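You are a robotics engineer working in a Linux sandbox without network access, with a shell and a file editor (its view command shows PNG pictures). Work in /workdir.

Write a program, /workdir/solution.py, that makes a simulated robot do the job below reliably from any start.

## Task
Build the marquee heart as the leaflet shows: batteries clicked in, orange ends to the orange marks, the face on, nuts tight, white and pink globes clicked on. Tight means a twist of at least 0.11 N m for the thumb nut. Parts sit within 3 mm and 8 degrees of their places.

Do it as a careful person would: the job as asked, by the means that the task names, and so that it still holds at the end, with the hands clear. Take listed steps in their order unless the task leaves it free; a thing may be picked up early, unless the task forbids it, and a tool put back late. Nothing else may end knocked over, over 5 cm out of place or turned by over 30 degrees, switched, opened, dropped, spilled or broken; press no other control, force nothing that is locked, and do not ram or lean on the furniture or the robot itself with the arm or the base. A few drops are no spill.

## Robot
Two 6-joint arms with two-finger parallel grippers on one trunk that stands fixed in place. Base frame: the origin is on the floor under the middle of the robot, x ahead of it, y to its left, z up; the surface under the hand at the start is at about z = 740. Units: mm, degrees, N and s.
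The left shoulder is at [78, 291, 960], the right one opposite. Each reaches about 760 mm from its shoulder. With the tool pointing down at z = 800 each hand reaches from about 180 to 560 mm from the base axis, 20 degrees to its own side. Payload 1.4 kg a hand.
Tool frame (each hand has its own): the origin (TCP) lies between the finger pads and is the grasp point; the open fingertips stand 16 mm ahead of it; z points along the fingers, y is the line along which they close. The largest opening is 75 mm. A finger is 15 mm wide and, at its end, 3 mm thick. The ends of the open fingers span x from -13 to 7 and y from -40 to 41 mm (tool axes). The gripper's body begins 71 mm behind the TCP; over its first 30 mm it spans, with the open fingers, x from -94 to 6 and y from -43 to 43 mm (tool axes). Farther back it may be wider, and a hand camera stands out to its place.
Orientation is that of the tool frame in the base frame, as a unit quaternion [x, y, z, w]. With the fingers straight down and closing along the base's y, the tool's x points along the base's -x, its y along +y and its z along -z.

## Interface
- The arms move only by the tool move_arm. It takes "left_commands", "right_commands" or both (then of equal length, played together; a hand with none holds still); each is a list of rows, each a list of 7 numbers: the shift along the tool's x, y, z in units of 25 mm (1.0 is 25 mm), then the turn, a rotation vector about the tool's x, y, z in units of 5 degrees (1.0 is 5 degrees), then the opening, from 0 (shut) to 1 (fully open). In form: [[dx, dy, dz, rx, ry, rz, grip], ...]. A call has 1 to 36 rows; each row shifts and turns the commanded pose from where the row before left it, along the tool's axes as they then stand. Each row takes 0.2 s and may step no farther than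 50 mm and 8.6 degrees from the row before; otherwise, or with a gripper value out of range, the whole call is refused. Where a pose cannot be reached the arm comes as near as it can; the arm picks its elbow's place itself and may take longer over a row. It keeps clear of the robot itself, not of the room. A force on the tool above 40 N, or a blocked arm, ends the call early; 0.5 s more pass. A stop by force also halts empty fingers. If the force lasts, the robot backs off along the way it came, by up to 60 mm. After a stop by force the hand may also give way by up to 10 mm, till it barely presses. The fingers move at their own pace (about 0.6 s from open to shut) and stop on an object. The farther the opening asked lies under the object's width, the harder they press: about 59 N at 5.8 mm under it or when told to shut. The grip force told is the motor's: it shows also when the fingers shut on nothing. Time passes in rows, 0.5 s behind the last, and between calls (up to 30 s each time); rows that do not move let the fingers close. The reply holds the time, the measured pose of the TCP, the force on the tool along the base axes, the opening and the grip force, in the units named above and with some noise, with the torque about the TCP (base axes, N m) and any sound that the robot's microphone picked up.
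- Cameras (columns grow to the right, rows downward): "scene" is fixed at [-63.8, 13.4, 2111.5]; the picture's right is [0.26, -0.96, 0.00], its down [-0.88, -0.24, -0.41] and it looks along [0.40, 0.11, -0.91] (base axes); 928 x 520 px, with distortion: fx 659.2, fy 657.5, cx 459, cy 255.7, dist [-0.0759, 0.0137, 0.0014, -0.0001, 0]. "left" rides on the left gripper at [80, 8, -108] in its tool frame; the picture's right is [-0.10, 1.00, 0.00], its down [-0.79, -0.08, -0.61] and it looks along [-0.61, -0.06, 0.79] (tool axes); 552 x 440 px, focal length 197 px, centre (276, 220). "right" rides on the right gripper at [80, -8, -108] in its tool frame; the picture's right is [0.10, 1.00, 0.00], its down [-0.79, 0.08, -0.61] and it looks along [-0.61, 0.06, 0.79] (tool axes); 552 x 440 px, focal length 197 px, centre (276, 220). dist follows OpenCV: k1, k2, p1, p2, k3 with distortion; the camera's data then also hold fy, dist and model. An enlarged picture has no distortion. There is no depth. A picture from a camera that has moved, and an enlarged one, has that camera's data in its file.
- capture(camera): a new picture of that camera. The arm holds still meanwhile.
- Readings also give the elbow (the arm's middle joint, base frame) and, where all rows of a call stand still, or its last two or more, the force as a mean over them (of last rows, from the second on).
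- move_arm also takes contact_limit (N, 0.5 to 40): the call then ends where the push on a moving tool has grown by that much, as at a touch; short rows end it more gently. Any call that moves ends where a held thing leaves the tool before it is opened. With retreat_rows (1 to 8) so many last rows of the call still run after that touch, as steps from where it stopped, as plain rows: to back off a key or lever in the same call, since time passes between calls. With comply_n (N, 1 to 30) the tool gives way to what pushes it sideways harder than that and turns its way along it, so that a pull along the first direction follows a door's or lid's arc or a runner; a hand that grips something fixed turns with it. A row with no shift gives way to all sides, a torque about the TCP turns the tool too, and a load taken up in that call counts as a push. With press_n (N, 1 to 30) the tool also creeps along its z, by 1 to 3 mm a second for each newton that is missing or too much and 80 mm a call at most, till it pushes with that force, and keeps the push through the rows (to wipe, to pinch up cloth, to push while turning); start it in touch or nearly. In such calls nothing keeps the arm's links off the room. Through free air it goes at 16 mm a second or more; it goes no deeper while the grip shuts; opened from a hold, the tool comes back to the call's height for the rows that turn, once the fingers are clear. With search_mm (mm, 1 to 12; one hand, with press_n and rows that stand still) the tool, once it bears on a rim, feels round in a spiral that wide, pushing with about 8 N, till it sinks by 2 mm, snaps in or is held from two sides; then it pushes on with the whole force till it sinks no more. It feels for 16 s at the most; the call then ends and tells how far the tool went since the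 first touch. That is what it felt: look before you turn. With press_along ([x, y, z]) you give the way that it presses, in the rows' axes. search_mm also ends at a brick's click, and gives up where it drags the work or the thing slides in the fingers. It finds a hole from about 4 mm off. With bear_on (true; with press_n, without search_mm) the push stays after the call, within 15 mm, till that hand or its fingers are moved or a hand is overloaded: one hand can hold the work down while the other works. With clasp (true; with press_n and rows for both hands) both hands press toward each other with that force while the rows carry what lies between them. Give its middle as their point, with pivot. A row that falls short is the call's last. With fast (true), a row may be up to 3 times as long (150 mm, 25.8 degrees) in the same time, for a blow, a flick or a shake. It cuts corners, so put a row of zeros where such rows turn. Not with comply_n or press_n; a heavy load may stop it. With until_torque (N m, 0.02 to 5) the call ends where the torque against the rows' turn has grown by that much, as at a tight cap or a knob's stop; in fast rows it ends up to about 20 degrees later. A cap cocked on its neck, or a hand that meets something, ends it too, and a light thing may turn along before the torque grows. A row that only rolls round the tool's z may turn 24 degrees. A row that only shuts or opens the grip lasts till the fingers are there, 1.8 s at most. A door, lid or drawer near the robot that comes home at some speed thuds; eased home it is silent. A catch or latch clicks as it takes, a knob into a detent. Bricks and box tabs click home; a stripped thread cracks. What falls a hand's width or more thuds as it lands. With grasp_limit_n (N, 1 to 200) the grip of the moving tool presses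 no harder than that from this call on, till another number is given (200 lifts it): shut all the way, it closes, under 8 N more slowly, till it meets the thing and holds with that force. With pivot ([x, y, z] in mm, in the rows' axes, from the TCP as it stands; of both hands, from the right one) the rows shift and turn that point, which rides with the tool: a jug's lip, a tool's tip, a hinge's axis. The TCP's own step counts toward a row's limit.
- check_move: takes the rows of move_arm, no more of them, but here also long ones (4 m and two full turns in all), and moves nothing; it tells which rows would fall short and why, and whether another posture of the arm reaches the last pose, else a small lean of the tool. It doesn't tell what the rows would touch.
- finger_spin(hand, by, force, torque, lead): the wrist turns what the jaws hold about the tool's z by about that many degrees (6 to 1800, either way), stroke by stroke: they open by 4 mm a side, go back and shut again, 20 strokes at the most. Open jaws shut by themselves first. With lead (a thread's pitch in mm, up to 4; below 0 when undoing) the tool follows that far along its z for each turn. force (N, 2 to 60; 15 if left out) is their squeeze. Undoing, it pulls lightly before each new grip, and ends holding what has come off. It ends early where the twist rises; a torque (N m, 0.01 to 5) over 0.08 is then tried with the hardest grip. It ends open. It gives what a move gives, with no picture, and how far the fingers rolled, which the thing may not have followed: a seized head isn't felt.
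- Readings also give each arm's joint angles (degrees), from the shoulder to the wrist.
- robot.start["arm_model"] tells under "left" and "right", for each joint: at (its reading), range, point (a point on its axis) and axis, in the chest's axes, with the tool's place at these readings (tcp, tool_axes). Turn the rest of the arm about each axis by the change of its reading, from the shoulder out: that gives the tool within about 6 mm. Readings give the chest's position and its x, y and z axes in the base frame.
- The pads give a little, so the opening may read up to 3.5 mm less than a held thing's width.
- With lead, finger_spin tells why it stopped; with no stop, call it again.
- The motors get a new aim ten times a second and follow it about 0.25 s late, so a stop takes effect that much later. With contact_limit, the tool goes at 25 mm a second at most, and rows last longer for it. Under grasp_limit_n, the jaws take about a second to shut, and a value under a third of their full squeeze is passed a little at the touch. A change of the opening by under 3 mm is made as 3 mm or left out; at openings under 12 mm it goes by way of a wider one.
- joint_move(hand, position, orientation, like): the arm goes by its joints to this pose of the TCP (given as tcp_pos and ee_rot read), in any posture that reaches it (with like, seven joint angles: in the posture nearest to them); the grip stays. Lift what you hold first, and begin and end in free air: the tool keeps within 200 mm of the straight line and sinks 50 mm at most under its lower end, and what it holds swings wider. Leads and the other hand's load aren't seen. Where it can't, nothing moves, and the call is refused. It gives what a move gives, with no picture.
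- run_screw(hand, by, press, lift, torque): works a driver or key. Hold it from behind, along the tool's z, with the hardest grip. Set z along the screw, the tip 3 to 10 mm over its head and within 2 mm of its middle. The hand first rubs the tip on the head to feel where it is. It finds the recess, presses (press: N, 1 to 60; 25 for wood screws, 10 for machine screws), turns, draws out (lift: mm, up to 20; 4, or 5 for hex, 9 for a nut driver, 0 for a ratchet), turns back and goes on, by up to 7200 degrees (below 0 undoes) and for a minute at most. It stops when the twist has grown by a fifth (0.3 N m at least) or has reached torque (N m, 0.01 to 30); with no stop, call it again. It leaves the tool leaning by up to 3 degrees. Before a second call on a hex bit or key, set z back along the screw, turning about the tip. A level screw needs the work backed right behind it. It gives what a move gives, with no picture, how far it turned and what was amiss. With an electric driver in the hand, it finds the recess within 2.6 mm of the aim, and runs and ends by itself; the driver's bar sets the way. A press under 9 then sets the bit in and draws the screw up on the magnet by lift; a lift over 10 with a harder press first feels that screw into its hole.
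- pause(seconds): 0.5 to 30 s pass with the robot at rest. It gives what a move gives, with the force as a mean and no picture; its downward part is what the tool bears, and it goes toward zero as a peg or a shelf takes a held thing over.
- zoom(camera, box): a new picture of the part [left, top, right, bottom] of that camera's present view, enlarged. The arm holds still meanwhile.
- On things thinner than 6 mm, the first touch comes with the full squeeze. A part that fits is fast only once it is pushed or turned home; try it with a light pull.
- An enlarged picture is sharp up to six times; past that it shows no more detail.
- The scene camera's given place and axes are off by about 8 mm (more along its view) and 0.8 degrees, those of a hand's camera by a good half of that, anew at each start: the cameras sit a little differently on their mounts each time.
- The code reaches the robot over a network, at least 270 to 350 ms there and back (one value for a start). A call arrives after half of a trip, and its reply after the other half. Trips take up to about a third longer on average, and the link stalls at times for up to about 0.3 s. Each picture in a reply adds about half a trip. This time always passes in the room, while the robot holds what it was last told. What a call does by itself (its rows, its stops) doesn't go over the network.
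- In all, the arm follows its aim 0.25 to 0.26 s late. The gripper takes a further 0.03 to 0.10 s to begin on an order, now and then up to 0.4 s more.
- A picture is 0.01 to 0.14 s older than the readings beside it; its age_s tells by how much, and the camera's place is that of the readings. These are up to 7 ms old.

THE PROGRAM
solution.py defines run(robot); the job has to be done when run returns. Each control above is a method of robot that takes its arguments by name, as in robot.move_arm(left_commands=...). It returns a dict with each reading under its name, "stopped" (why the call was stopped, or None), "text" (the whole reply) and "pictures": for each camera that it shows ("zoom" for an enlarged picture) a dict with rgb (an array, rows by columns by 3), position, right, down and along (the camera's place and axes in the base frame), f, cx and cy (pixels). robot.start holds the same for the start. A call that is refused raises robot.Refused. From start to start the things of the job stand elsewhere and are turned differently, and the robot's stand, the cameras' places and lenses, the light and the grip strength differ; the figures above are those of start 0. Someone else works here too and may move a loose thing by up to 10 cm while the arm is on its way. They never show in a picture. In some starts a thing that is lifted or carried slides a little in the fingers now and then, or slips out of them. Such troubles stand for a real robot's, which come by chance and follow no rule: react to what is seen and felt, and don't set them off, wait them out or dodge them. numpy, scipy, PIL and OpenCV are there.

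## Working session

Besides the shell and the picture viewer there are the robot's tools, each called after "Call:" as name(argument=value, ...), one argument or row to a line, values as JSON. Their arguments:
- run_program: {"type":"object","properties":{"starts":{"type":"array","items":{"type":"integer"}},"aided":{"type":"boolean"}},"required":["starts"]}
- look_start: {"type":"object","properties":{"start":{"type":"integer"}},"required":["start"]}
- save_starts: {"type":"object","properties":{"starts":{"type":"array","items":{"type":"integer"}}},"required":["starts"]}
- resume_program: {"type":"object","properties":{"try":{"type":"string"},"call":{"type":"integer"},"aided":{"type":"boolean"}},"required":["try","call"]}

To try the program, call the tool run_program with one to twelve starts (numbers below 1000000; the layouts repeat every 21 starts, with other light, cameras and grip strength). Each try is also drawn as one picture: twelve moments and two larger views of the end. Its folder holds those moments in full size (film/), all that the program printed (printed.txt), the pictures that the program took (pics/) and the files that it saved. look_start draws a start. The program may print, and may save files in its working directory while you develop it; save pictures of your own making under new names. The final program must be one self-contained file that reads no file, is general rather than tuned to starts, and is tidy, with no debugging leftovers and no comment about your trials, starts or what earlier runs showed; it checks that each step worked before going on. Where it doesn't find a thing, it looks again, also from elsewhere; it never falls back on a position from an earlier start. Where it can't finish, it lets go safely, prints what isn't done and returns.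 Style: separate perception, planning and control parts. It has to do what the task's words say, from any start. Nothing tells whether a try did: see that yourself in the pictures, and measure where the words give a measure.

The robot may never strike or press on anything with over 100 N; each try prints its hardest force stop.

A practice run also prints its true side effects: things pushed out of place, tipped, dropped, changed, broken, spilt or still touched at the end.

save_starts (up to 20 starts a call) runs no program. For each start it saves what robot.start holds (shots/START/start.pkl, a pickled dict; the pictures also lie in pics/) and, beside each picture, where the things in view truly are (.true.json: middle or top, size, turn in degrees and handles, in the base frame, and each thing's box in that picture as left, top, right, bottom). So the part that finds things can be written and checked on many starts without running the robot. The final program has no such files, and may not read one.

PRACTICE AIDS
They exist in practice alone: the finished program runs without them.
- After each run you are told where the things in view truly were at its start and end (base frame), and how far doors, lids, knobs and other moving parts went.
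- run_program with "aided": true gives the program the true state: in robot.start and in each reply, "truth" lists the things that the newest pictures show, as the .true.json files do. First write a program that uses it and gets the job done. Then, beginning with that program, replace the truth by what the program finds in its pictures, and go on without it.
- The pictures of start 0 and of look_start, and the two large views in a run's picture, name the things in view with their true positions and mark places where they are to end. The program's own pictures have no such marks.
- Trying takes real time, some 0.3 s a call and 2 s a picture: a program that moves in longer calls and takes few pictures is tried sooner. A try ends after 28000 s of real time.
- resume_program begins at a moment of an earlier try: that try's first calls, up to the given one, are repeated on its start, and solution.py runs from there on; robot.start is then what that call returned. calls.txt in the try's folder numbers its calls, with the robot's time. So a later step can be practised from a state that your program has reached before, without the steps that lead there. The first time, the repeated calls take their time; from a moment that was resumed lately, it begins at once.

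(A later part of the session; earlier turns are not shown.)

Call:
run_program(
  starts=[840,844,845,846,848,849,850,852,854,855,859,860],
  aided=true,
)

```text
start 840: the program ran to its end; ended at 2261 s after 1205 calls; force stops 0; side effects: none; picture: runs/031_start840/film.png
truly, at the start (base frame, mm): heart back box middle [556.0, 187.0, 758.0], turned 93.0 degrees; red heart face middle [477.0, 477.0, 749.0], turned 71.0 degrees; white globe middle [335.0, 189.0, 752.0], turned 165.0 degrees; pink globe middle [493.0, -180.0, 760.0], turned 10.0 degrees; white globe middle [470.0, 33.0, 752.0], turned 81.0 degrees; pink globe middle [401.0, -79.0, 760.0], turned 93.0 degrees; white globe middle [396.0, 126.0, 752.0], turned 163.0 degrees; pink globe middle [421.0, -294.0, 752.0], turned -86.0 degrees; white globe middle [330.0, -106.0, 752.0], turned -143.0 degrees; pink globe middle [362.0, -216.0, 752.0], turned -124.0 degrees; white globe middle [377.0, 256.0, 752.0], turned -19.0 degrees; pink globe middle [356.0, -269.0, 752.0], turned -180.0 degrees; white globe middle [742.0, -119.0, 752.0], turned -42.0 degrees; pink globe middle [500.0, -37.0, 759.0], turned -5.0 degrees; battery middle [386.0, 19.0, 755.0], turned 0.0 degrees; battery middle [386.0, -25.0, 755.0], turned 0.0 degrees
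truly, at the end (base frame, mm): heart back box middle [559.0, 186.0, 758.0], turned 93.0 degrees; red heart face middle [560.0, 185.0, 775.0], turned 93.0 degrees; white globe middle [486.0, 260.0, 786.0], turned 141.0 degrees; pink globe middle [493.0, -180.0, 760.0], turned 10.0 degrees; white globe middle [470.0, 33.0, 752.0], turned 81.0 degrees; pink globe middle [404.0, -78.0, 760.0], turned 6.0 degrees; white globe middle [631.0, 190.0, 786.0], turned 128.0 degrees; pink globe middle [421.0, -294.0, 752.0], turned -86.0 degrees; white globe middle [330.0, -106.0, 752.0], turned -143.0 degrees; pink globe middle [362.0, -215.0, 752.0], turned -129.0 degrees; white globe middle [562.0, 247.0, 786.0], turned 172.0 degrees; pink globe middle [356.0, -269.0, 752.0], turned -180.0 degrees; white globe middle [742.0, -119.0, 752.0], turned -42.0 degrees; pink globe middle [500.0, -37.0, 759.0], turned -5.0 degrees; thumb nut middle [590.0, 187.0, 777.0], turned 41.0 degrees; thumb nut middle [521.0, 236.0, 777.0], turned -13.0 degrees
white globe 4: it isn't where it was
white globe 4: it isn't where it was
white globe 4: it isn't where it was
white globe 4: it isn't where it was
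white globe 4: it isn't where it was
white globe 4: it isn't where it was
white globe 4: it isn't where it was
white globe 4: it isn't where it was
Giving up: white globe 4 didn't work in 8 attempts
Not done: white globe 4, white globe 5, white globe 6, pink globe 1, pink globe 2, pink globe 3, pink globe 4, pink globe 5, pink globe 6

start 844: the program ran to its end; ended at 2424 s after 1210 calls; force stops 0; side effects: none; picture: runs/031_start844/film.png
truly, at the start (base frame, mm): heart back box middle [468.0, 185.0, 758.0], turned 96.0 degrees; red heart face middle [386.0, 503.0, 749.0], turned -51.0 degrees; white globe middle [265.0, -120.0, 760.0], turned -95.0 degrees; pink globe middle [370.0, 23.0, 752.0], turned 179.0 degrees; white globe middle [318.0, 183.0, 752.0], turned -73.0 degrees; pink globe middle [550.0, -155.0, 752.0], turned -20.0 degrees; white globe middle [254.0, -194.0, 760.0], turned 79.0 degrees; pink globe middle [514.0, -244.0, 752.0], turned 38.0 degrees; white globe middle [261.0, 137.0, 752.0], turned -118.0 degrees; pink globe middle [333.0, -98.0, 759.0], turned -177.0 degrees; white globe middle [329.0, -184.0, 756.0], turned 43.0 degrees; pink globe middle [402.0, -129.0, 760.0], turned -154.0 degrees; white globe middle [575.0, -3.0, 752.0], turned -51.0 degrees; pink globe middle [256.0, -290.0, 752.0], turned -71.0 degrees; battery middle [286.0, 19.0, 755.0], turned 0.0 degrees; battery middle [286.0, -25.0, 755.0], turned 0.0 degrees
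truly, at the end (base frame, mm): heart back box middle [465.0, 191.0, 758.0], turned 94.0 degrees; red heart face middle [465.0, 191.0, 775.0], turned 94.0 degrees; white globe middle [411.0, 187.0, 786.0], turned -22.0 degrees; pink globe middle [502.0, 224.0, 786.0], turned -159.0 degrees; white globe middle [537.0, 197.0, 786.0], turned 113.0 degrees; pink globe middle [391.0, 149.0, 786.0], turned -8.0 degrees; white globe middle [476.0, 131.0, 786.0], turned -107.0 degrees; pink globe middle [506.0, 164.0, 786.0], turned 174.0 degrees; white globe middle [467.0, 252.0, 786.0], turned -146.0 degrees; pink globe middle [430.0, 277.0, 786.0], turned 168.0 degrees; white globe middle [402.0, 108.0, 786.0], turned -114.0 degrees; pink globe middle [386.0, 222.0, 786.0], turned -70.0 degrees; white globe middle [390.0, 264.0, 786.0], turned 108.0 degrees; pink globe middle [443.0, 101.0, 786.0], turned -113.0 degrees; thumb nut middle [496.0, 193.0, 777.0], turned -163.0 degrees; thumb nut middle [434.0, 137.0, 777.0], turned 128.0 degrees
pink globe 5: it isn't where it was
The heart is built.

start 845: the program ran to its end; ended at 2468 s after 1197 calls; force stops 0; side effects: none; picture: runs/031_start845/film.png
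truly, at the start (base frame, mm): heart back box middle [415.0, 40.0, 758.0], turned -90.0 degrees; red heart face middle [444.0, 350.0, 749.0], turned -47.0 degrees; white globe middle [564.0, -16.0, 752.0], turned 8.0 degrees; pink globe middle [340.0, -360.0, 752.0], turned 170.0 degrees; white globe middle [569.0, 108.0, 752.0], turned 36.0 degrees; pink globe middle [662.0, -195.0, 752.0], turned 172.0 degrees; white globe middle [295.0, -343.0, 752.0], turned 76.0 degrees; pink globe middle [431.0, -201.0, 760.0], turned 8.0 degrees; white globe middle [274.0, -215.0, 752.0], turned -26.0 degrees; pink globe middle [638.0, -269.0, 752.0], turned 171.0 degrees; white globe middle [383.0, -172.0, 757.0], turned 42.0 degrees; pink globe middle [587.0, -115.0, 752.0], turned -6.0 degrees; white globe middle [487.0, -246.0, 760.0], turned -142.0 degrees; pink globe middle [275.0, -70.0, 752.0], turned 87.0 degrees; battery middle [336.0, -81.0, 755.0], turned 0.0 degrees; battery middle [336.0, -125.0, 755.0], turned 0.0 degrees
truly, at the end (base frame, mm): heart back box middle [431.0, 33.0, 758.0], turned -93.0 degrees; red heart face middle [431.0, 33.0, 775.0], turned -93.0 degrees; white globe middle [359.0, 37.0, 786.0], turned -111.0 degrees; pink globe middle [393.0, 65.0, 786.0], turned -156.0 degrees; white globe middle [421.0, -27.0, 786.0], turned -138.0 degrees; pink globe middle [510.0, 66.0, 786.0], turned -144.0 degrees; white globe middle [428.0, 94.0, 786.0], turned 159.0 degrees; pink globe middle [506.0, -8.0, 786.0], turned -129.0 degrees; white globe middle [504.0, 108.0, 786.0], turned 179.0 degrees; pink globe middle [464.0, 120.0, 786.0], turned -170.0 degrees; white globe middle [496.0, -49.0, 786.0], turned -46.0 degrees; pink globe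 middle [455.0, -57.0, 786.0], turned -99.0 degrees; white globe middle [485.0, 30.0, 786.0], turned -154.0 degrees; pink globe middle [390.0, 5.0, 786.0], turned 110.0 degrees; thumb nut middle [464.0, -21.0, 777.0], turned 91.0 degrees; thumb nut middle [400.0, 35.0, 777.0], turned 46.0 degrees
The heart is built.

start 846: the program ran to its end; ended at 2400 s after 1150 calls; force stops 0; side effects: none; picture: runs/031_start846/film.png
truly, at the start (base frame, mm): heart back box middle [340.0, 213.0, 758.0], turned -88.0 degrees; red heart face middle [456.0, 530.0, 749.0], turned -102.0 degrees; white globe middle [555.0, -70.0, 752.0], turned 178.0 degrees; pink globe middle [307.0, -216.0, 752.0], turned 172.0 degrees; white globe middle [541.0, 177.0, 752.0], turned 132.0 degrees; pink globe middle [405.0, -96.0, 760.0], turned -123.0 degrees; white globe middle [436.0, -94.0, 760.0], turned -163.0 degrees; pink globe middle [518.0, -218.0, 752.0], turned -167.0 degrees; white globe middle [487.0, 88.0, 752.0], turned -133.0 degrees; pink globe middle [245.0, -229.0, 752.0], turned -5.0 degrees; white globe middle [354.0, 1.0, 760.0], turned -98.0 degrees; pink globe middle [424.0, -179.0, 752.0], turned -29.0 degrees; white globe middle [546.0, -8.0, 752.0], turned 135.0 degrees; pink globe middle [468.0, -229.0, 752.0], turned -87.0 degrees; battery middle [286.0, 69.0, 755.0], turned 0.0 degrees; battery middle [286.0, 25.0, 755.0], turned 0.0 degrees
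truly, at the end (base frame, mm): heart back box middle [329.0, 221.0, 758.0], turned -90.0 degrees; red heart face middle [329.0, 221.0, 775.0], turned -90.0 degrees; white globe middle [398.0, 299.0, 786.0], turned -112.0 degrees; pink globe middle [405.0, 184.0, 786.0], turned -49.0 degrees; white globe middle [257.0, 221.0, 786.0], turned -15.0 degrees; pink globe middle [289.0, 191.0, 786.0], turned -121.0 degrees; white globe middle [383.0, 221.0, 786.0], turned 90.0 degrees; pink globe middle [289.0, 251.0, 786.0], turned 30.0 degrees; white globe middle [322.0, 282.0, 786.0], turned -20.0 degrees; pink globe middle [405.0, 258.0, 786.0], turned -111.0 degrees; white globe middle [322.0, 160.0, 786.0], turned 121.0 degrees; pink globe middle [357.0, 133.0, 786.0], turned -148.0 degrees; white globe middle [398.0, 143.0, 786.0], turned 134.0 degrees; pink globe middle [357.0, 309.0, 786.0], turned 148.0 degrees; thumb nut middle [364.0, 273.0, 777.0], turned 66.0 degrees; thumb nut middle [298.0, 221.0, 777.0], turned -62.0 degrees
nut 3: stopped in row 5 (left hand): the held thing left the tool; the commanded pose is now the measured one
white globe 1: it isn't where it was
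The heart is built.

start 848: the program ran to its end; ended at 2450 s after 1182 calls; force stops 0; side effects: none; picture: runs/031_start848/film.png
truly, at the start (base frame, mm): heart back box middle [415.0, -10.0, 758.0], turned -90.0 degrees; red heart face middle [424.0, 329.0, 749.0], turned -132.0 degrees; white globe middle [271.0, -106.0, 752.0], turned 151.0 degrees; pink globe middle [315.0, -238.0, 760.0], turned 176.0 degrees; white globe middle [513.0, -401.0, 752.0], turned -113.0 degrees; pink globe middle [310.0, -313.0, 760.0], turned 20.0 degrees; white globe middle [605.0, -168.0, 752.0], turned 100.0 degrees; pink globe middle [379.0, -455.0, 752.0], turned -57.0 degrees; white globe middle [370.0, -329.0, 760.0], turned -153.0 degrees; pink globe middle [494.0, -204.0, 760.0], turned -156.0 degrees; white globe middle [595.0, -105.0, 752.0], turned -176.0 degrees; pink globe middle [636.0, -251.0, 752.0], turned 121.0 degrees; white globe middle [576.0, -247.0, 752.0], turned 78.0 degrees; pink globe middle [608.0, -43.0, 752.0], turned 126.0 degrees; battery middle [336.0, -131.0, 755.0], turned 0.0 degrees; battery middle [336.0, -175.0, 755.0], turned 0.0 degrees
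truly, at the end (base frame, mm): heart back box middle [412.0, -18.0, 758.0], turned -96.0 degrees; red heart face middle [413.0, -18.0, 775.0], turned -96.0 degrees; white globe middle [340.0, -10.0, 786.0], turned 150.0 degrees; pink globe middle [376.0, 17.0, 786.0], turned 163.0 degrees; white globe middle [489.0, 53.0, 786.0], turned -132.0 degrees; pink globe middle [484.0, -62.0, 786.0], turned -144.0 degrees; white globe middle [472.0, -103.0, 786.0], turned -115.0 degrees; pink globe middle [449.0, 67.0, 786.0], turned 139.0 degrees; white globe middle [412.0, 44.0, 786.0], turned 143.0 degrees; pink globe middle [431.0, -108.0, 786.0], turned 164.0 degrees; white globe middle [399.0, -77.0, 786.0], turned -168.0 degrees; pink globe middle [492.0, 11.0, 786.0], turned -151.0 degrees; white globe middle [465.0, -23.0, 786.0], turned -175.0 degrees; pink globe middle [369.0, -44.0, 786.0], turned 155.0 degrees; battery middle [406.0, -17.0, 754.0], turned -96.0 degrees; battery middle [442.0, -21.0, 754.0], turned -95.0 degrees
The heart is built.

start 849: the program ran to its end; ended at 2448 s after 1207 calls; force stops 0; side effects: none; picture: runs/031_start849/film.png
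truly, at the start (base frame, mm): heart back box middle [411.0, 94.0, 758.0], turned -89.0 degrees; red heart face middle [466.0, 457.0, 749.0], turned -59.0 degrees; white globe middle [349.0, -304.0, 752.0], turned -39.0 degrees; pink globe middle [338.0, -141.0, 760.0], turned -104.0 degrees; white globe middle [611.0, 20.0, 752.0], turned 79.0 degrees; pink globe middle [383.0, -120.0, 756.0], turned -126.0 degrees; white globe middle [568.0, -2.0, 752.0], turned 94.0 degrees; pink globe middle [280.0, -129.0, 752.0], turned -70.0 degrees; white globe middle [350.0, -234.0, 760.0], turned -174.0 degrees; pink globe middle [466.0, -197.0, 759.0], turned -21.0 degrees; white globe middle [416.0, -339.0, 752.0], turned -84.0 degrees; pink globe middle [625.0, -260.0, 752.0], turned -166.0 degrees; white globe middle [507.0, -352.0, 752.0], turned 76.0 degrees; pink globe middle [452.0, -361.0, 752.0], turned 150.0 degrees; battery middle [336.0, -31.0, 755.0], turned 0.0 degrees; battery middle [336.0, -75.0, 755.0], turned 0.0 degrees
truly, at the end (base frame, mm): heart back box middle [423.0, 80.0, 758.0], turned -89.0 degrees; red heart face middle [422.0, 80.0, 775.0], turned -89.0 degrees; white globe middle [414.0, 140.0, 786.0], turned -60.0 degrees; pink globe middle [382.0, 109.0, 786.0], turned -173.0 degrees; white globe middle [490.0, 160.0, 786.0], turned -15.0 degrees; pink globe middle [384.0, 48.0, 786.0], turned 149.0 degrees; white globe middle [350.0, 78.0, 786.0], turned -171.0 degrees; pink globe middle [453.0, -8.0, 786.0], turned -159.0 degrees; white globe middle [417.0, 19.0, 786.0], turned 158.0 degrees; pink globe middle [500.0, 45.0, 786.0], turned -114.0 degrees; white globe middle [493.0, 3.0, 786.0], turned 146.0 degrees; pink globe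 middle [498.0, 119.0, 786.0], turned -128.0 degrees; white globe middle [476.0, 81.0, 786.0], turned -167.0 degrees; pink globe middle [449.0, 169.0, 786.0], turned -78.0 degrees; thumb nut middle [456.0, 133.0, 777.0], turned 25.0 degrees; thumb nut middle [392.0, 79.0, 777.0], turned -1.0 degrees
white globe 3: it isn't where it was
The heart is built.

start 850: the program ran to its end; ended at 2575 s after 1213 calls; force stops 0; side effects: none; picture: runs/031_start850/film.png
truly, at the start (base frame, mm): heart back box middle [465.0, -10.0, 758.0], turned -90.0 degrees; red heart face middle [464.0, 318.0, 749.0], turned 100.0 degrees; white globe middle [480.0, 143.0, 752.0], turned -72.0 degrees; pink globe middle [545.0, -298.0, 760.0], turned 160.0 degrees; white globe middle [499.0, -309.0, 760.0], turned -61.0 degrees; pink globe middle [709.0, -281.0, 752.0], turned 141.0 degrees; white globe middle [494.0, -442.0, 752.0], turned -127.0 degrees; pink globe middle [327.0, -134.0, 752.0], turned 169.0 degrees; white globe middle [557.0, -396.0, 752.0], turned 27.0 degrees; pink globe middle [635.0, -178.0, 752.0], turned 82.0 degrees; white globe middle [408.0, -460.0, 752.0], turned 168.0 degrees; pink globe middle [391.0, -363.0, 753.0], turned -120.0 degrees; white globe middle [635.0, -15.0, 752.0], turned 172.0 degrees; pink globe middle [649.0, -339.0, 752.0], turned -48.0 degrees; battery middle [386.0, -131.0, 755.0], turned 0.0 degrees; battery middle [386.0, -175.0, 755.0], turned 0.0 degrees
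truly, at the end (base frame, mm): heart back box middle [472.0, -5.0, 758.0], turned -87.0 degrees; red heart face middle [472.0, -5.0, 775.0], turned -87.0 degrees; white globe middle [400.0, -9.0, 786.0], turned 74.0 degrees; pink globe middle [551.0, -37.0, 786.0], turned -164.0 degrees; white globe middle [546.0, -79.0, 786.0], turned 95.0 degrees; pink globe middle [547.0, 36.0, 786.0], turned 138.0 degrees; white globe middle [537.0, 78.0, 786.0], turned 179.0 degrees; pink globe middle [435.0, -37.0, 786.0], turned 143.0 degrees; white globe middle [526.0, -2.0, 786.0], turned -137.0 degrees; pink globe middle [506.0, -91.0, 786.0], turned -140.0 degrees; white globe middle [462.0, 56.0, 786.0], turned 151.0 degrees; pink globe middle [496.0, 85.0, 786.0], turned 151.0 degrees; white globe middle [469.0, -66.0, 786.0], turned -171.0 degrees; pink globe middle [431.0, 23.0, 786.0], turned 93.0 degrees; thumb nut middle [441.0, -6.0, 777.0], turned 119.0 degrees; thumb nut middle [510.0, -55.0, 777.0], turned -95.0 degrees
The heart is built.

start 852: the program ran to its end; ended at 2616 s after 1207 calls; force stops 0; side effects: none; picture: runs/031_start852/film.png
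truly, at the start (base frame, mm): heart back box middle [512.0, 153.0, 758.0], turned -110.0 degrees; red heart face middle [618.0, 483.0, 749.0], turned 166.0 degrees; white globe middle [672.0, -81.0, 752.0], turned 102.0 degrees; pink globe middle [663.0, -146.0, 752.0], turned 87.0 degrees; white globe middle [537.0, -186.0, 760.0], turned -14.0 degrees; pink globe middle [647.0, -230.0, 752.0], turned 139.0 degrees; white globe middle [569.0, -101.0, 761.0], turned -80.0 degrees; pink globe middle [369.0, -236.0, 760.0], turned -50.0 degrees; white globe middle [461.0, -207.0, 760.0], turned 156.0 degrees; pink globe middle [585.0, -169.0, 760.0], turned 34.0 degrees; white globe middle [621.0, -60.0, 752.0], turned -129.0 degrees; pink globe middle [327.0, -150.0, 752.0], turned -14.0 degrees; white globe middle [495.0, -305.0, 752.0], turned -172.0 degrees; pink globe middle [658.0, -291.0, 752.0], turned -99.0 degrees; battery middle [386.0, -31.0, 755.0], turned 0.0 degrees; battery middle [386.0, -75.0, 755.0], turned 0.0 degrees
truly, at the end (base frame, mm): heart back box middle [508.0, 153.0, 758.0], turned -113.0 degrees; red heart face middle [508.0, 153.0, 775.0], turned -113.0 degrees; white globe middle [526.0, 211.0, 786.0], turned -24.0 degrees; pink globe middle [460.0, 140.0, 786.0], turned 162.0 degrees; white globe middle [542.0, 53.0, 786.0], turned 150.0 degrees; pink globe middle [564.0, 89.0, 786.0], turned 140.0 degrees; white globe middle [478.0, 99.0, 786.0], turned -158.0 degrees; pink globe middle [593.0, 157.0, 786.0], turned -76.0 degrees; white globe middle [558.0, 132.0, 786.0], turned 157.0 degrees; pink globe middle [484.0, 196.0, 786.0], turned 55.0 degrees; white globe middle [442.0, 181.0, 786.0], turned 174.0 degrees;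 pink globe middle [500.0, 60.0, 786.0], turned 166.0 degrees; white globe middle [602.0, 198.0, 786.0], turned -171.0 degrees; pink globe middle [568.0, 223.0, 786.0], turned -152.0 degrees; thumb nut middle [480.0, 165.0, 777.0], turned -154.0 degrees; thumb nut middle [520.0, 91.0, 777.0], turned 118.0 degrees
white globe 3: it isn't where it was
pink globe 1: it isn't where it was
The heart is built.

start 854: the program ran to its end; ended at 2370 s after 1132 calls; force stops 0; side effects: none; picture: runs/031_start854/film.png
truly, at the start (base frame, mm): heart back box middle [415.0, 90.0, 758.0], turned -90.0 degrees; red heart face middle [448.0, 393.0, 749.0], turned -106.0 degrees; white globe middle [702.0, -267.0, 752.0], turned -1.0 degrees; pink globe middle [353.0, -245.0, 760.0], turned -23.0 degrees; white globe middle [318.0, -323.0, 752.0], turned -109.0 degrees; pink globe middle [286.0, -168.0, 752.0], turned -151.0 degrees; white globe middle [588.0, -193.0, 752.0], turned -60.0 degrees; pink globe middle [464.0, -317.0, 751.0], turned 143.0 degrees; white globe middle [634.0, 52.0, 752.0], turned -166.0 degrees; pink globe middle [458.0, -377.0, 752.0], turned 76.0 degrees; white globe middle [439.0, -181.0, 760.0], turned 114.0 degrees; pink globe middle [544.0, -39.0, 754.0], turned 174.0 degrees; white globe middle [267.0, 47.0, 752.0], turned -116.0 degrees; pink globe middle [393.0, -118.0, 760.0], turned 140.0 degrees; battery middle [336.0, -31.0, 755.0], turned 0.0 degrees; battery middle [336.0, -75.0, 755.0], turned 0.0 degrees
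truly, at the end (base frame, mm): heart back box middle [425.0, 82.0, 758.0], turned -90.0 degrees; red heart face middle [424.0, 82.0, 775.0], turned -89.0 degrees; white globe middle [417.0, 143.0, 786.0], turned 173.0 degrees; pink globe middle [385.0, 112.0, 786.0], turned 163.0 degrees; white globe middle [493.0, 161.0, 786.0], turned -137.0 degrees; pink globe middle [501.0, 46.0, 786.0], turned 91.0 degrees; white globe middle [478.0, 83.0, 786.0], turned 176.0 degrees; pink globe middle [501.0, 120.0, 786.0], turned 8.0 degrees; white globe middle [418.0, 21.0, 786.0], turned -176.0 degrees; pink globe middle [452.0, 171.0, 786.0], turned 128.0 degrees; white globe middle [494.0, 4.0, 786.0], turned 132.0 degrees; pink globe middle [385.0, 51.0, 786.0], turned -164.0 degrees; white globe middle [352.0, 81.0, 786.0], turned -135.0 degrees; pink globe middle [453.0, -6.0, 786.0], turned 65.0 degrees; battery middle [419.0, 82.0, 754.0], turned -89.0 degrees; battery middle [455.0, 82.0, 754.0], turned -89.0 degrees
The heart is built.

start 855: the program ran to its end; ended at 2351 s after 1157 calls; force stops 0; side effects: none; picture: runs/031_start855/film.png
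truly, at the start (base frame, mm): heart back box middle [368.0, 107.0, 758.0], turned -91.0 degrees; red heart face middle [430.0, 435.0, 749.0], turned 34.0 degrees; white globe middle [395.0, -242.0, 760.0], turned 71.0 degrees; pink globe middle [228.0, 26.0, 752.0], turned -76.0 degrees; white globe middle [330.0, -180.0, 756.0], turned -50.0 degrees; pink globe middle [538.0, -65.0, 752.0], turned 95.0 degrees; white globe middle [329.0, -226.0, 756.0], turned -15.0 degrees; pink globe middle [568.0, 126.0, 752.0], turned 156.0 degrees; white globe middle [489.0, -329.0, 752.0], turned -86.0 degrees; pink globe middle [271.0, -325.0, 752.0], turned -61.0 degrees; white globe middle [530.0, -185.0, 752.0], turned 17.0 degrees; pink globe middle [277.0, -230.0, 760.0], turned -77.0 degrees; white globe middle [586.0, -149.0, 752.0], turned 7.0 degrees; pink globe middle [584.0, -220.0, 752.0], turned 147.0 degrees; battery middle [286.0, -31.0, 755.0], turned 0.0 degrees; battery middle [286.0, -75.0, 755.0], turned 0.0 degrees
truly, at the end (base frame, mm): heart back box middle [370.0, 102.0, 758.0], turned -92.0 degrees; red heart face middle [370.0, 102.0, 775.0], turned -91.0 degrees; white globe middle [424.0, 101.0, 786.0], turned 57.0 degrees; pink globe middle [330.0, 73.0, 786.0], turned 37.0 degrees; white globe middle [298.0, 104.0, 786.0], turned -73.0 degrees; pink globe middle [445.0, 63.0, 786.0], turned -86.0 degrees; white globe middle [365.0, 163.0, 786.0], turned -38.0 degrees; pink globe middle [396.0, 13.0, 786.0], turned 119.0 degrees; white globe middle [441.0, 179.0, 786.0], turned -8.0 degrees; pink globe middle [401.0, 190.0, 786.0], turned -155.0 degrees; white globe middle [362.0, 42.0, 786.0], turned -73.0 degrees; pink globe middle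 [331.0, 134.0, 786.0], turned -95.0 degrees; white globe middle [437.0, 22.0, 786.0], turned -23.0 degrees; pink globe middle [448.0, 137.0, 786.0], turned -124.0 degrees; thumb nut middle [339.0, 103.0, 777.0], turned -102.0 degrees; thumb nut middle [407.0, 153.0, 777.0], turned 154.0 degrees
white globe 3: it isn't where it was
The heart is built.

start 859: the program ran to its end; ended at 2447 s after 1185 calls; force stops 0; side effects: none; picture: runs/031_start859/film.png
truly, at the start (base frame, mm): heart back box middle [431.0, 168.0, 758.0], turned -82.0 degrees; red heart face middle [524.0, 504.0, 749.0], turned 138.0 degrees; white globe middle [561.0, -9.0, 752.0], turned -81.0 degrees; pink globe middle [480.0, -267.0, 752.0], turned -69.0 degrees; white globe middle [429.0, -249.0, 752.0], turned -88.0 degrees; pink globe middle [343.0, -171.0, 760.0], turned 109.0 degrees; white globe middle [616.0, -31.0, 752.0], turned 110.0 degrees; pink globe middle [284.0, -85.0, 751.0], turned 142.0 degrees; white globe middle [355.0, -250.0, 752.0], turned 33.0 degrees; pink globe middle [600.0, -140.0, 751.0], turned 125.0 degrees; white globe middle [637.0, -100.0, 752.0], turned 121.0 degrees; pink globe middle [631.0, 132.0, 752.0], turned 67.0 degrees; white globe middle [456.0, -66.0, 760.0], turned -91.0 degrees; pink globe middle [461.0, -110.0, 760.0], turned -34.0 degrees; battery middle [336.0, 19.0, 755.0], turned 0.0 degrees; battery middle [336.0, -25.0, 755.0], turned 0.0 degrees
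truly, at the end (base frame, mm): heart back box middle [433.0, 169.0, 758.0], turned -86.0 degrees; red heart face middle [433.0, 169.0, 775.0], turned -86.0 degrees; white globe middle [361.0, 165.0, 786.0], turned 50.0 degrees; pink globe middle [392.0, 197.0, 786.0], turned -70.0 degrees; white globe middle [497.0, 252.0, 786.0], turned -16.0 degrees; pink globe middle [507.0, 211.0, 786.0], turned 88.0 degrees; white globe middle [507.0, 96.0, 786.0], turned 145.0 degrees; pink globe middle [512.0, 137.0, 786.0], turned -158.0 degrees; white globe middle [422.0, 230.0, 786.0], turned -77.0 degrees; pink globe middle [455.0, 259.0, 786.0], turned 98.0 degrees; white globe middle [487.0, 173.0, 786.0], turned -78.0 degrees; pink globe middle [396.0, 136.0, 786.0], turned 91.0 degrees; white globe middle [430.0, 108.0, 786.0], turned 173.0 degrees; pink globe middle [467.0, 83.0, 786.0], turned -53.0 degrees; thumb nut middle [402.0, 167.0, 777.0], turned -93.0 degrees; thumb nut middle [465.0, 224.0, 777.0], turned 86.0 degrees
The heart is built.

start 860: the program ran to its end; ended at 2642 s after 1223 calls; force stops 0; side effects: none; picture: runs/031_start860/film.png
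truly, at the start (base frame, mm): heart back box middle [365.0, 140.0, 758.0], turned -90.0 degrees; red heart face middle [374.0, 466.0, 749.0], turned -85.0 degrees; white globe middle [230.0, 19.0, 752.0], turned -60.0 degrees; pink globe middle [581.0, -62.0, 752.0], turned -113.0 degrees; white globe middle [227.0, -176.0, 752.0], turned 54.0 degrees; pink globe middle [591.0, -119.0, 752.0], turned 38.0 degrees; white globe middle [380.0, -100.0, 760.0], turned 93.0 degrees; pink globe middle [584.0, 218.0, 752.0], turned -30.0 degrees; white globe middle [428.0, -171.0, 760.0], turned -63.0 degrees; pink globe middle [334.0, -305.0, 752.0], turned -125.0 degrees; white globe middle [556.0, 162.0, 752.0], turned 54.0 degrees; pink globe middle [482.0, -49.0, 760.0], turned 135.0 degrees; white globe middle [366.0, -247.0, 752.0], turned -73.0 degrees; pink globe middle [550.0, -180.0, 752.0], turned 53.0 degrees; battery middle [286.0, 19.0, 755.0], turned 0.0 degrees; battery middle [286.0, -25.0, 755.0], turned 0.0 degrees
truly, at the end (base frame, mm): heart back box middle [365.0, 138.0, 758.0], turned -91.0 degrees; red heart face middle [365.0, 139.0, 775.0], turned -91.0 degrees; white globe middle [293.0, 139.0, 786.0], turned 95.0 degrees; pink globe middle [441.0, 100.0, 786.0], turned -116.0 degrees; white globe middle [436.0, 215.0, 786.0], turned -78.0 degrees; pink globe middle [442.0, 174.0, 786.0], turned -121.0 degrees; white globe middle [433.0, 59.0, 786.0], turned -118.0 degrees; pink globe middle [392.0, 49.0, 786.0], turned 130.0 degrees; white globe middle [419.0, 137.0, 786.0], turned -130.0 degrees; pink globe middle [326.0, 169.0, 786.0], turned -114.0 degrees; white globe middle [358.0, 77.0, 786.0], turned -179.0 degrees; pink globe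 middle [325.0, 108.0, 786.0], turned -106.0 degrees; white globe middle [359.0, 199.0, 786.0], turned -125.0 degrees; pink globe middle [395.0, 226.0, 786.0], turned -72.0 degrees; battery middle [359.0, 138.0, 754.0], turned -90.0 degrees; thumb nut middle [401.0, 190.0, 777.0], turned -117.0 degrees
nut 1: it isn't where it was
The heart is built.
```

```bash
cd /workdir && cp -r src /tmp/src_031 && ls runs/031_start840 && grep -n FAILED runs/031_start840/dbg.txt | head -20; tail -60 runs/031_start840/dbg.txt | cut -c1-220
```

```text
calls.txt
dbg.txt
film
film.png
log.pkl
pics
printed.txt
solution.py
state_111.bin
state_133.bin
state_154.bin
state_363.bin
state_505.bin
state_689.bin
state_741.bin
state_796.bin
state_831.bin
state_86.bin
570:[878] FAILED it isn't where it was < fetch click_in persist do _do2 build run run <module> _run_code
575:[924] FAILED it isn't where it was < fetch click_in persist do _do2 build run run <module> _run_code
580:[970] FAILED it isn't where it was < fetch click_in persist do _do2 build run run <module> _run_code
586:[1016] FAILED it isn't where it was < fetch click_in persist do _do2 build run run <module> _run_code
591:[1062] FAILED it isn't where it was < fetch click_in persist do _do2 build run run <module> _run_code
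596:[1108] FAILED it isn't where it was < fetch click_in persist do _do2 build run run <module> _run_code
603:[1156] FAILED it isn't where it was < fetch click_in persist do _do2 build run run <module> _run_code
611:[1204] FAILED it isn't where it was < fetch click_in persist do _do2 build run run <module> _run_code
613:[1204] FAILED white globe 4 didn't work in 8 attempts < persist do _do2 build run run <module> _run_code _run_module_as_main
[823] offset [ 0.7 -0.3 13.1]
[824] offset [ 1.2 -0.6  6.7]
[825] push [ 0.  0. -3.  0.  0.  0.] off [-0.5 -0.3 -2.6] F [-1.7 -0.1  0.3] M [ 0.01 -0.01  0.05] w 23.2
[825] offset [-0.5 -0.4  4.1]
[826] SOUND snap
[826] push [  0   0 -10   0   0   0] off [-1.2 -0.5  0.3] F [-2.8  1.  11. ] M [-0.03 -0.2   0.01] w 23.2
[827] push [0 0 0 0 0 0] off [-0.  -0.6  0.3] F [ 1.6 -0.6 -0.5] M [ 0.04 -0.1  -0.01] w 23.2
[828] fingers 32.16 -> 32.4 0.0
[830] measure heart [ 0.5   0.33 -1.23 -0.1  -0.22 -0.01] q0.82 n293
[831] inspect [-0.  -0.   0.  -0.4  0.4  0.2] true [486.0, 260.0, 786.0] tilt 0 yaw 141.0
[831] ===== white globe 4 call 831 t 1638.4
[831] plan white globe R pick [ 336.8 -110.3  759.2] ax [ 0.14  0.13 -0.98] place [ 434.9 -373.8  760.9] ax [ 0.07  0.11 -0.99] rest az 0
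[834] refresh white globe False [ 338.7 -108.6  751.1] ax [-0.75 -0.66 -0.06] q0.67 0 true [330.0, -106.0, 752.0] tilt 91 yaw -143.0
[878] SEARCH white globe (array([ 338.74, -108.56,  751.06]), 1) [[756.0, -123.0, 752.0], [339.0, -110.0, 751.0], [480.0, 28.0, 751.0]]
[878] FAILED it isn't where it was < fetch click_in persist do _do2 build run run <module> _run_code
[878] PRINT white globe 4: it isn't where it was
[878] plan white globe R pick [480.5  28.6 759.6] ax [-0.03  0.08 -1.  ] place [ 436.  -372.1  761.1] ax [ 0.03  0.13 -0.99] rest az 0
[880] refresh white globe False [480.4  28.3 751. ] ax [-0.01 -0.99 -0.1 ] q0.61 0 true [470.0, 33.0, 752.0] tilt 75 yaw 81.0
[924] SEARCH white globe (array([480.45,  28.31, 751.04]), 1) [[481.0, 28.0, 754.0], [756.0, -123.0, 752.0], [339.0, -110.0, 751.0]]
[924] FAILED it isn't where it was < fetch click_in persist do _do2 build run run <module> _run_code
[924] PRINT white globe 4: it isn't where it was
[924] plan white globe R pick [480.5  22.6 760. ] ax [ 0.08  0.56 -0.83] place [408.7  88.9 767.3] ax [ 0.48 -0.13 -0.87] rest az 1
[926] refresh white globe False [481.3  28.2 753.5] ax [-0.14 -0.94  0.3 ] q1.00 0 true [470.0, 33.0, 752.0] tilt 75 yaw 81.0
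[970] SEARCH white globe (array([481.28,  28.17, 753.54]), 2) [[481.0, 28.0, 754.0], [756.0, -123.0, 752.0], [339.0, -110.0, 751.0]]
[970] FAILED it isn't where it was < fetch click_in persist do _do2 build run run <module> _run_code
[970] PRINT white globe 4: it isn't where it was
[970] plan white globe R pick [ 746.5 -124.   759.4] ax [ 0.7   0.41 -0.59] place [ 494.2 -277.2  759.6] ax [ 0.7   0.41 -0.59] rest az 0
[970] plan white globe R pick [ 746.5 -124.   759.4] ax [ 0.7   0.41 -0.59] place [ 494.2 -277.2  759.6] ax [ 0.7   0.41 -0.59] rest az 0
[972] refresh white globe False [ 756.3 -122.8  752.3] ax [ 0.69 -0.72  0.07] q0.89 1 true [742.0, -119.0, 752.0] tilt 91 yaw -42.0
[1016] SEARCH white globe (array([ 756.33, -122.85,  752.34]), 2) [[481.0, 28.0, 754.0], [756.0, -124.0, 752.0], [339.0, -110.0, 751.0]]
[1016] FAILED it isn't where it was < fetch click_in persist do _do2 build run run <module> _run_code
[1016] PRINT white globe 4: it isn't where it was
[1016] plan white globe R pick [479.9  23.2 760.9] ax [ 0.08  0.52 -0.85] place [408.7  88.9 767.3] ax [ 0.48 -0.13 -0.87] rest az 1
[1018] refresh white globe False [480.8  28.4 754.2] ax [-0.15 -0.93  0.35] q0.97 0 true [470.0, 33.0, 752.0] tilt 75 yaw 81.0
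[1062] SEARCH white globe (array([480.77,  28.41, 754.2 ]), 3) [[481.0, 28.0, 753.0], [756.0, -124.0, 752.0], [339.0, -110.0, 751.0]]
[1062] FAILED it isn't where it was < fetch click_in persist do _do2 build run run <module> _run_code
[1062] PRINT white globe 4: it isn't where it was
[1062] plan white globe R pick [ 746.3 -124.4  759.2] ax [ 0.7   0.41 -0.59] place [ 494.  -276.9  759.6] ax [ 0.7   0.41 -0.59] rest az -0
[1064] refresh white globe False [ 756.3 -123.5  752.2] ax [ 0.74 -0.67 -0.01] q0.88 0 true [742.0, -119.0, 752.0] tilt 91 yaw -42.0
[1108] SEARCH white globe (array([ 756.32, -123.52,  752.24]), 3) [[481.0, 28.0, 753.0], [757.0, -124.0, 753.0], [339.0, -110.0, 751.0]]
[1108] FAILED it isn't where it was < fetch click_in persist do _do2 build run run <module> _run_code
[1108] PRINT white globe 4: it isn't where it was
[1108] plan white globe R pick [ 337.2 -110.4  759.4] ax [ 0.1   0.04 -0.99] place [ 434.9 -373.8  760.9] ax [ 0.07  0.11 -0.99] rest az 0
[1110] refresh white globe True [ 337.1 -109.   753.6] ax [-0.78 -0.63  0.01] q0.91 1 true [330.0, -106.0, 752.0] tilt 91 yaw -143.0
[1110] plan white globe R pick [ 332.  -113.1  759. ] ax [ 0.54  0.43 -0.72] place [407.8  89.1 766.8] ax [ 0.59 -0.16 -0.79] rest az 1
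[1112] refresh white globe False [ 337.1 -109.   753.6] ax [-0.78 -0.63  0.01] q0.91 1 true [330.0, -106.0, 752.0] tilt 91 yaw -143.0
[1156] SEARCH white globe (array([ 337.11, -108.97,  753.55]), 2) [[481.0, 28.0, 753.0], [339.0, -110.0, 751.0], [757.0, -124.0, 753.0]]
[1156] FAILED it isn't where it was < fetch click_in persist do _do2 build run run <module> _run_code
[1156] PRINT white globe 4: it isn't where it was
[1194] SEARCH white globe () [[481.0, 28.0, 753.0], [339.0, -110.0, 751.0], [757.0, -124.0, 753.0]]
[1194] plan white globe R pick [ 333.6 -113.7  757.1] ax [ 0.53  0.42 -0.74] place [407.8  89.1 766.8] ax [ 0.59 -0.16 -0.79] rest az 1
[1196] refresh white globe True [ 337.7 -109.1  753.2] ax [-0.79 -0.61 -0.01] q0.96 1 true [330.0, -106.0, 752.0] tilt 91 yaw -143.0
[1196] plan white globe R pick [ 332.3 -113.1  758.5] ax [ 0.56  0.43 -0.71] place [407.8  89.1 766.8] ax [ 0.59 -0.16 -0.79] rest az 1
[1198] refresh white globe False [ 337.7 -109.1  753.2] ax [-0.79 -0.61 -0.01] q0.96 1 true [330.0, -106.0, 752.0] tilt 91 yaw -143.0
[1204] SEARCH white globe (array([ 337.67, -109.06,  753.22]), 3) [[481.0, 28.0, 753.0], [339.0, -111.0, 756.0], [757.0, -124.0, 753.0]]
[1204] FAILED it isn't where it was < fetch click_in persist do _do2 build run run <module> _run_code
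[1204] PRINT white globe 4: it isn't where it was
[1204] FAILED white globe 4 didn't work in 8 attempts < persist do _do2 build run run <module> _run_code _run_module_as_main
[1204] PRINT Giving up: white globe 4 didn't work in 8 attempts
[1205] PRINT Not done: white globe 4, white globe 5, white globe 6, pink globe 1, pink globe 2, pink globe 3, pink globe 4, pink globe 5, pink globe 6
```

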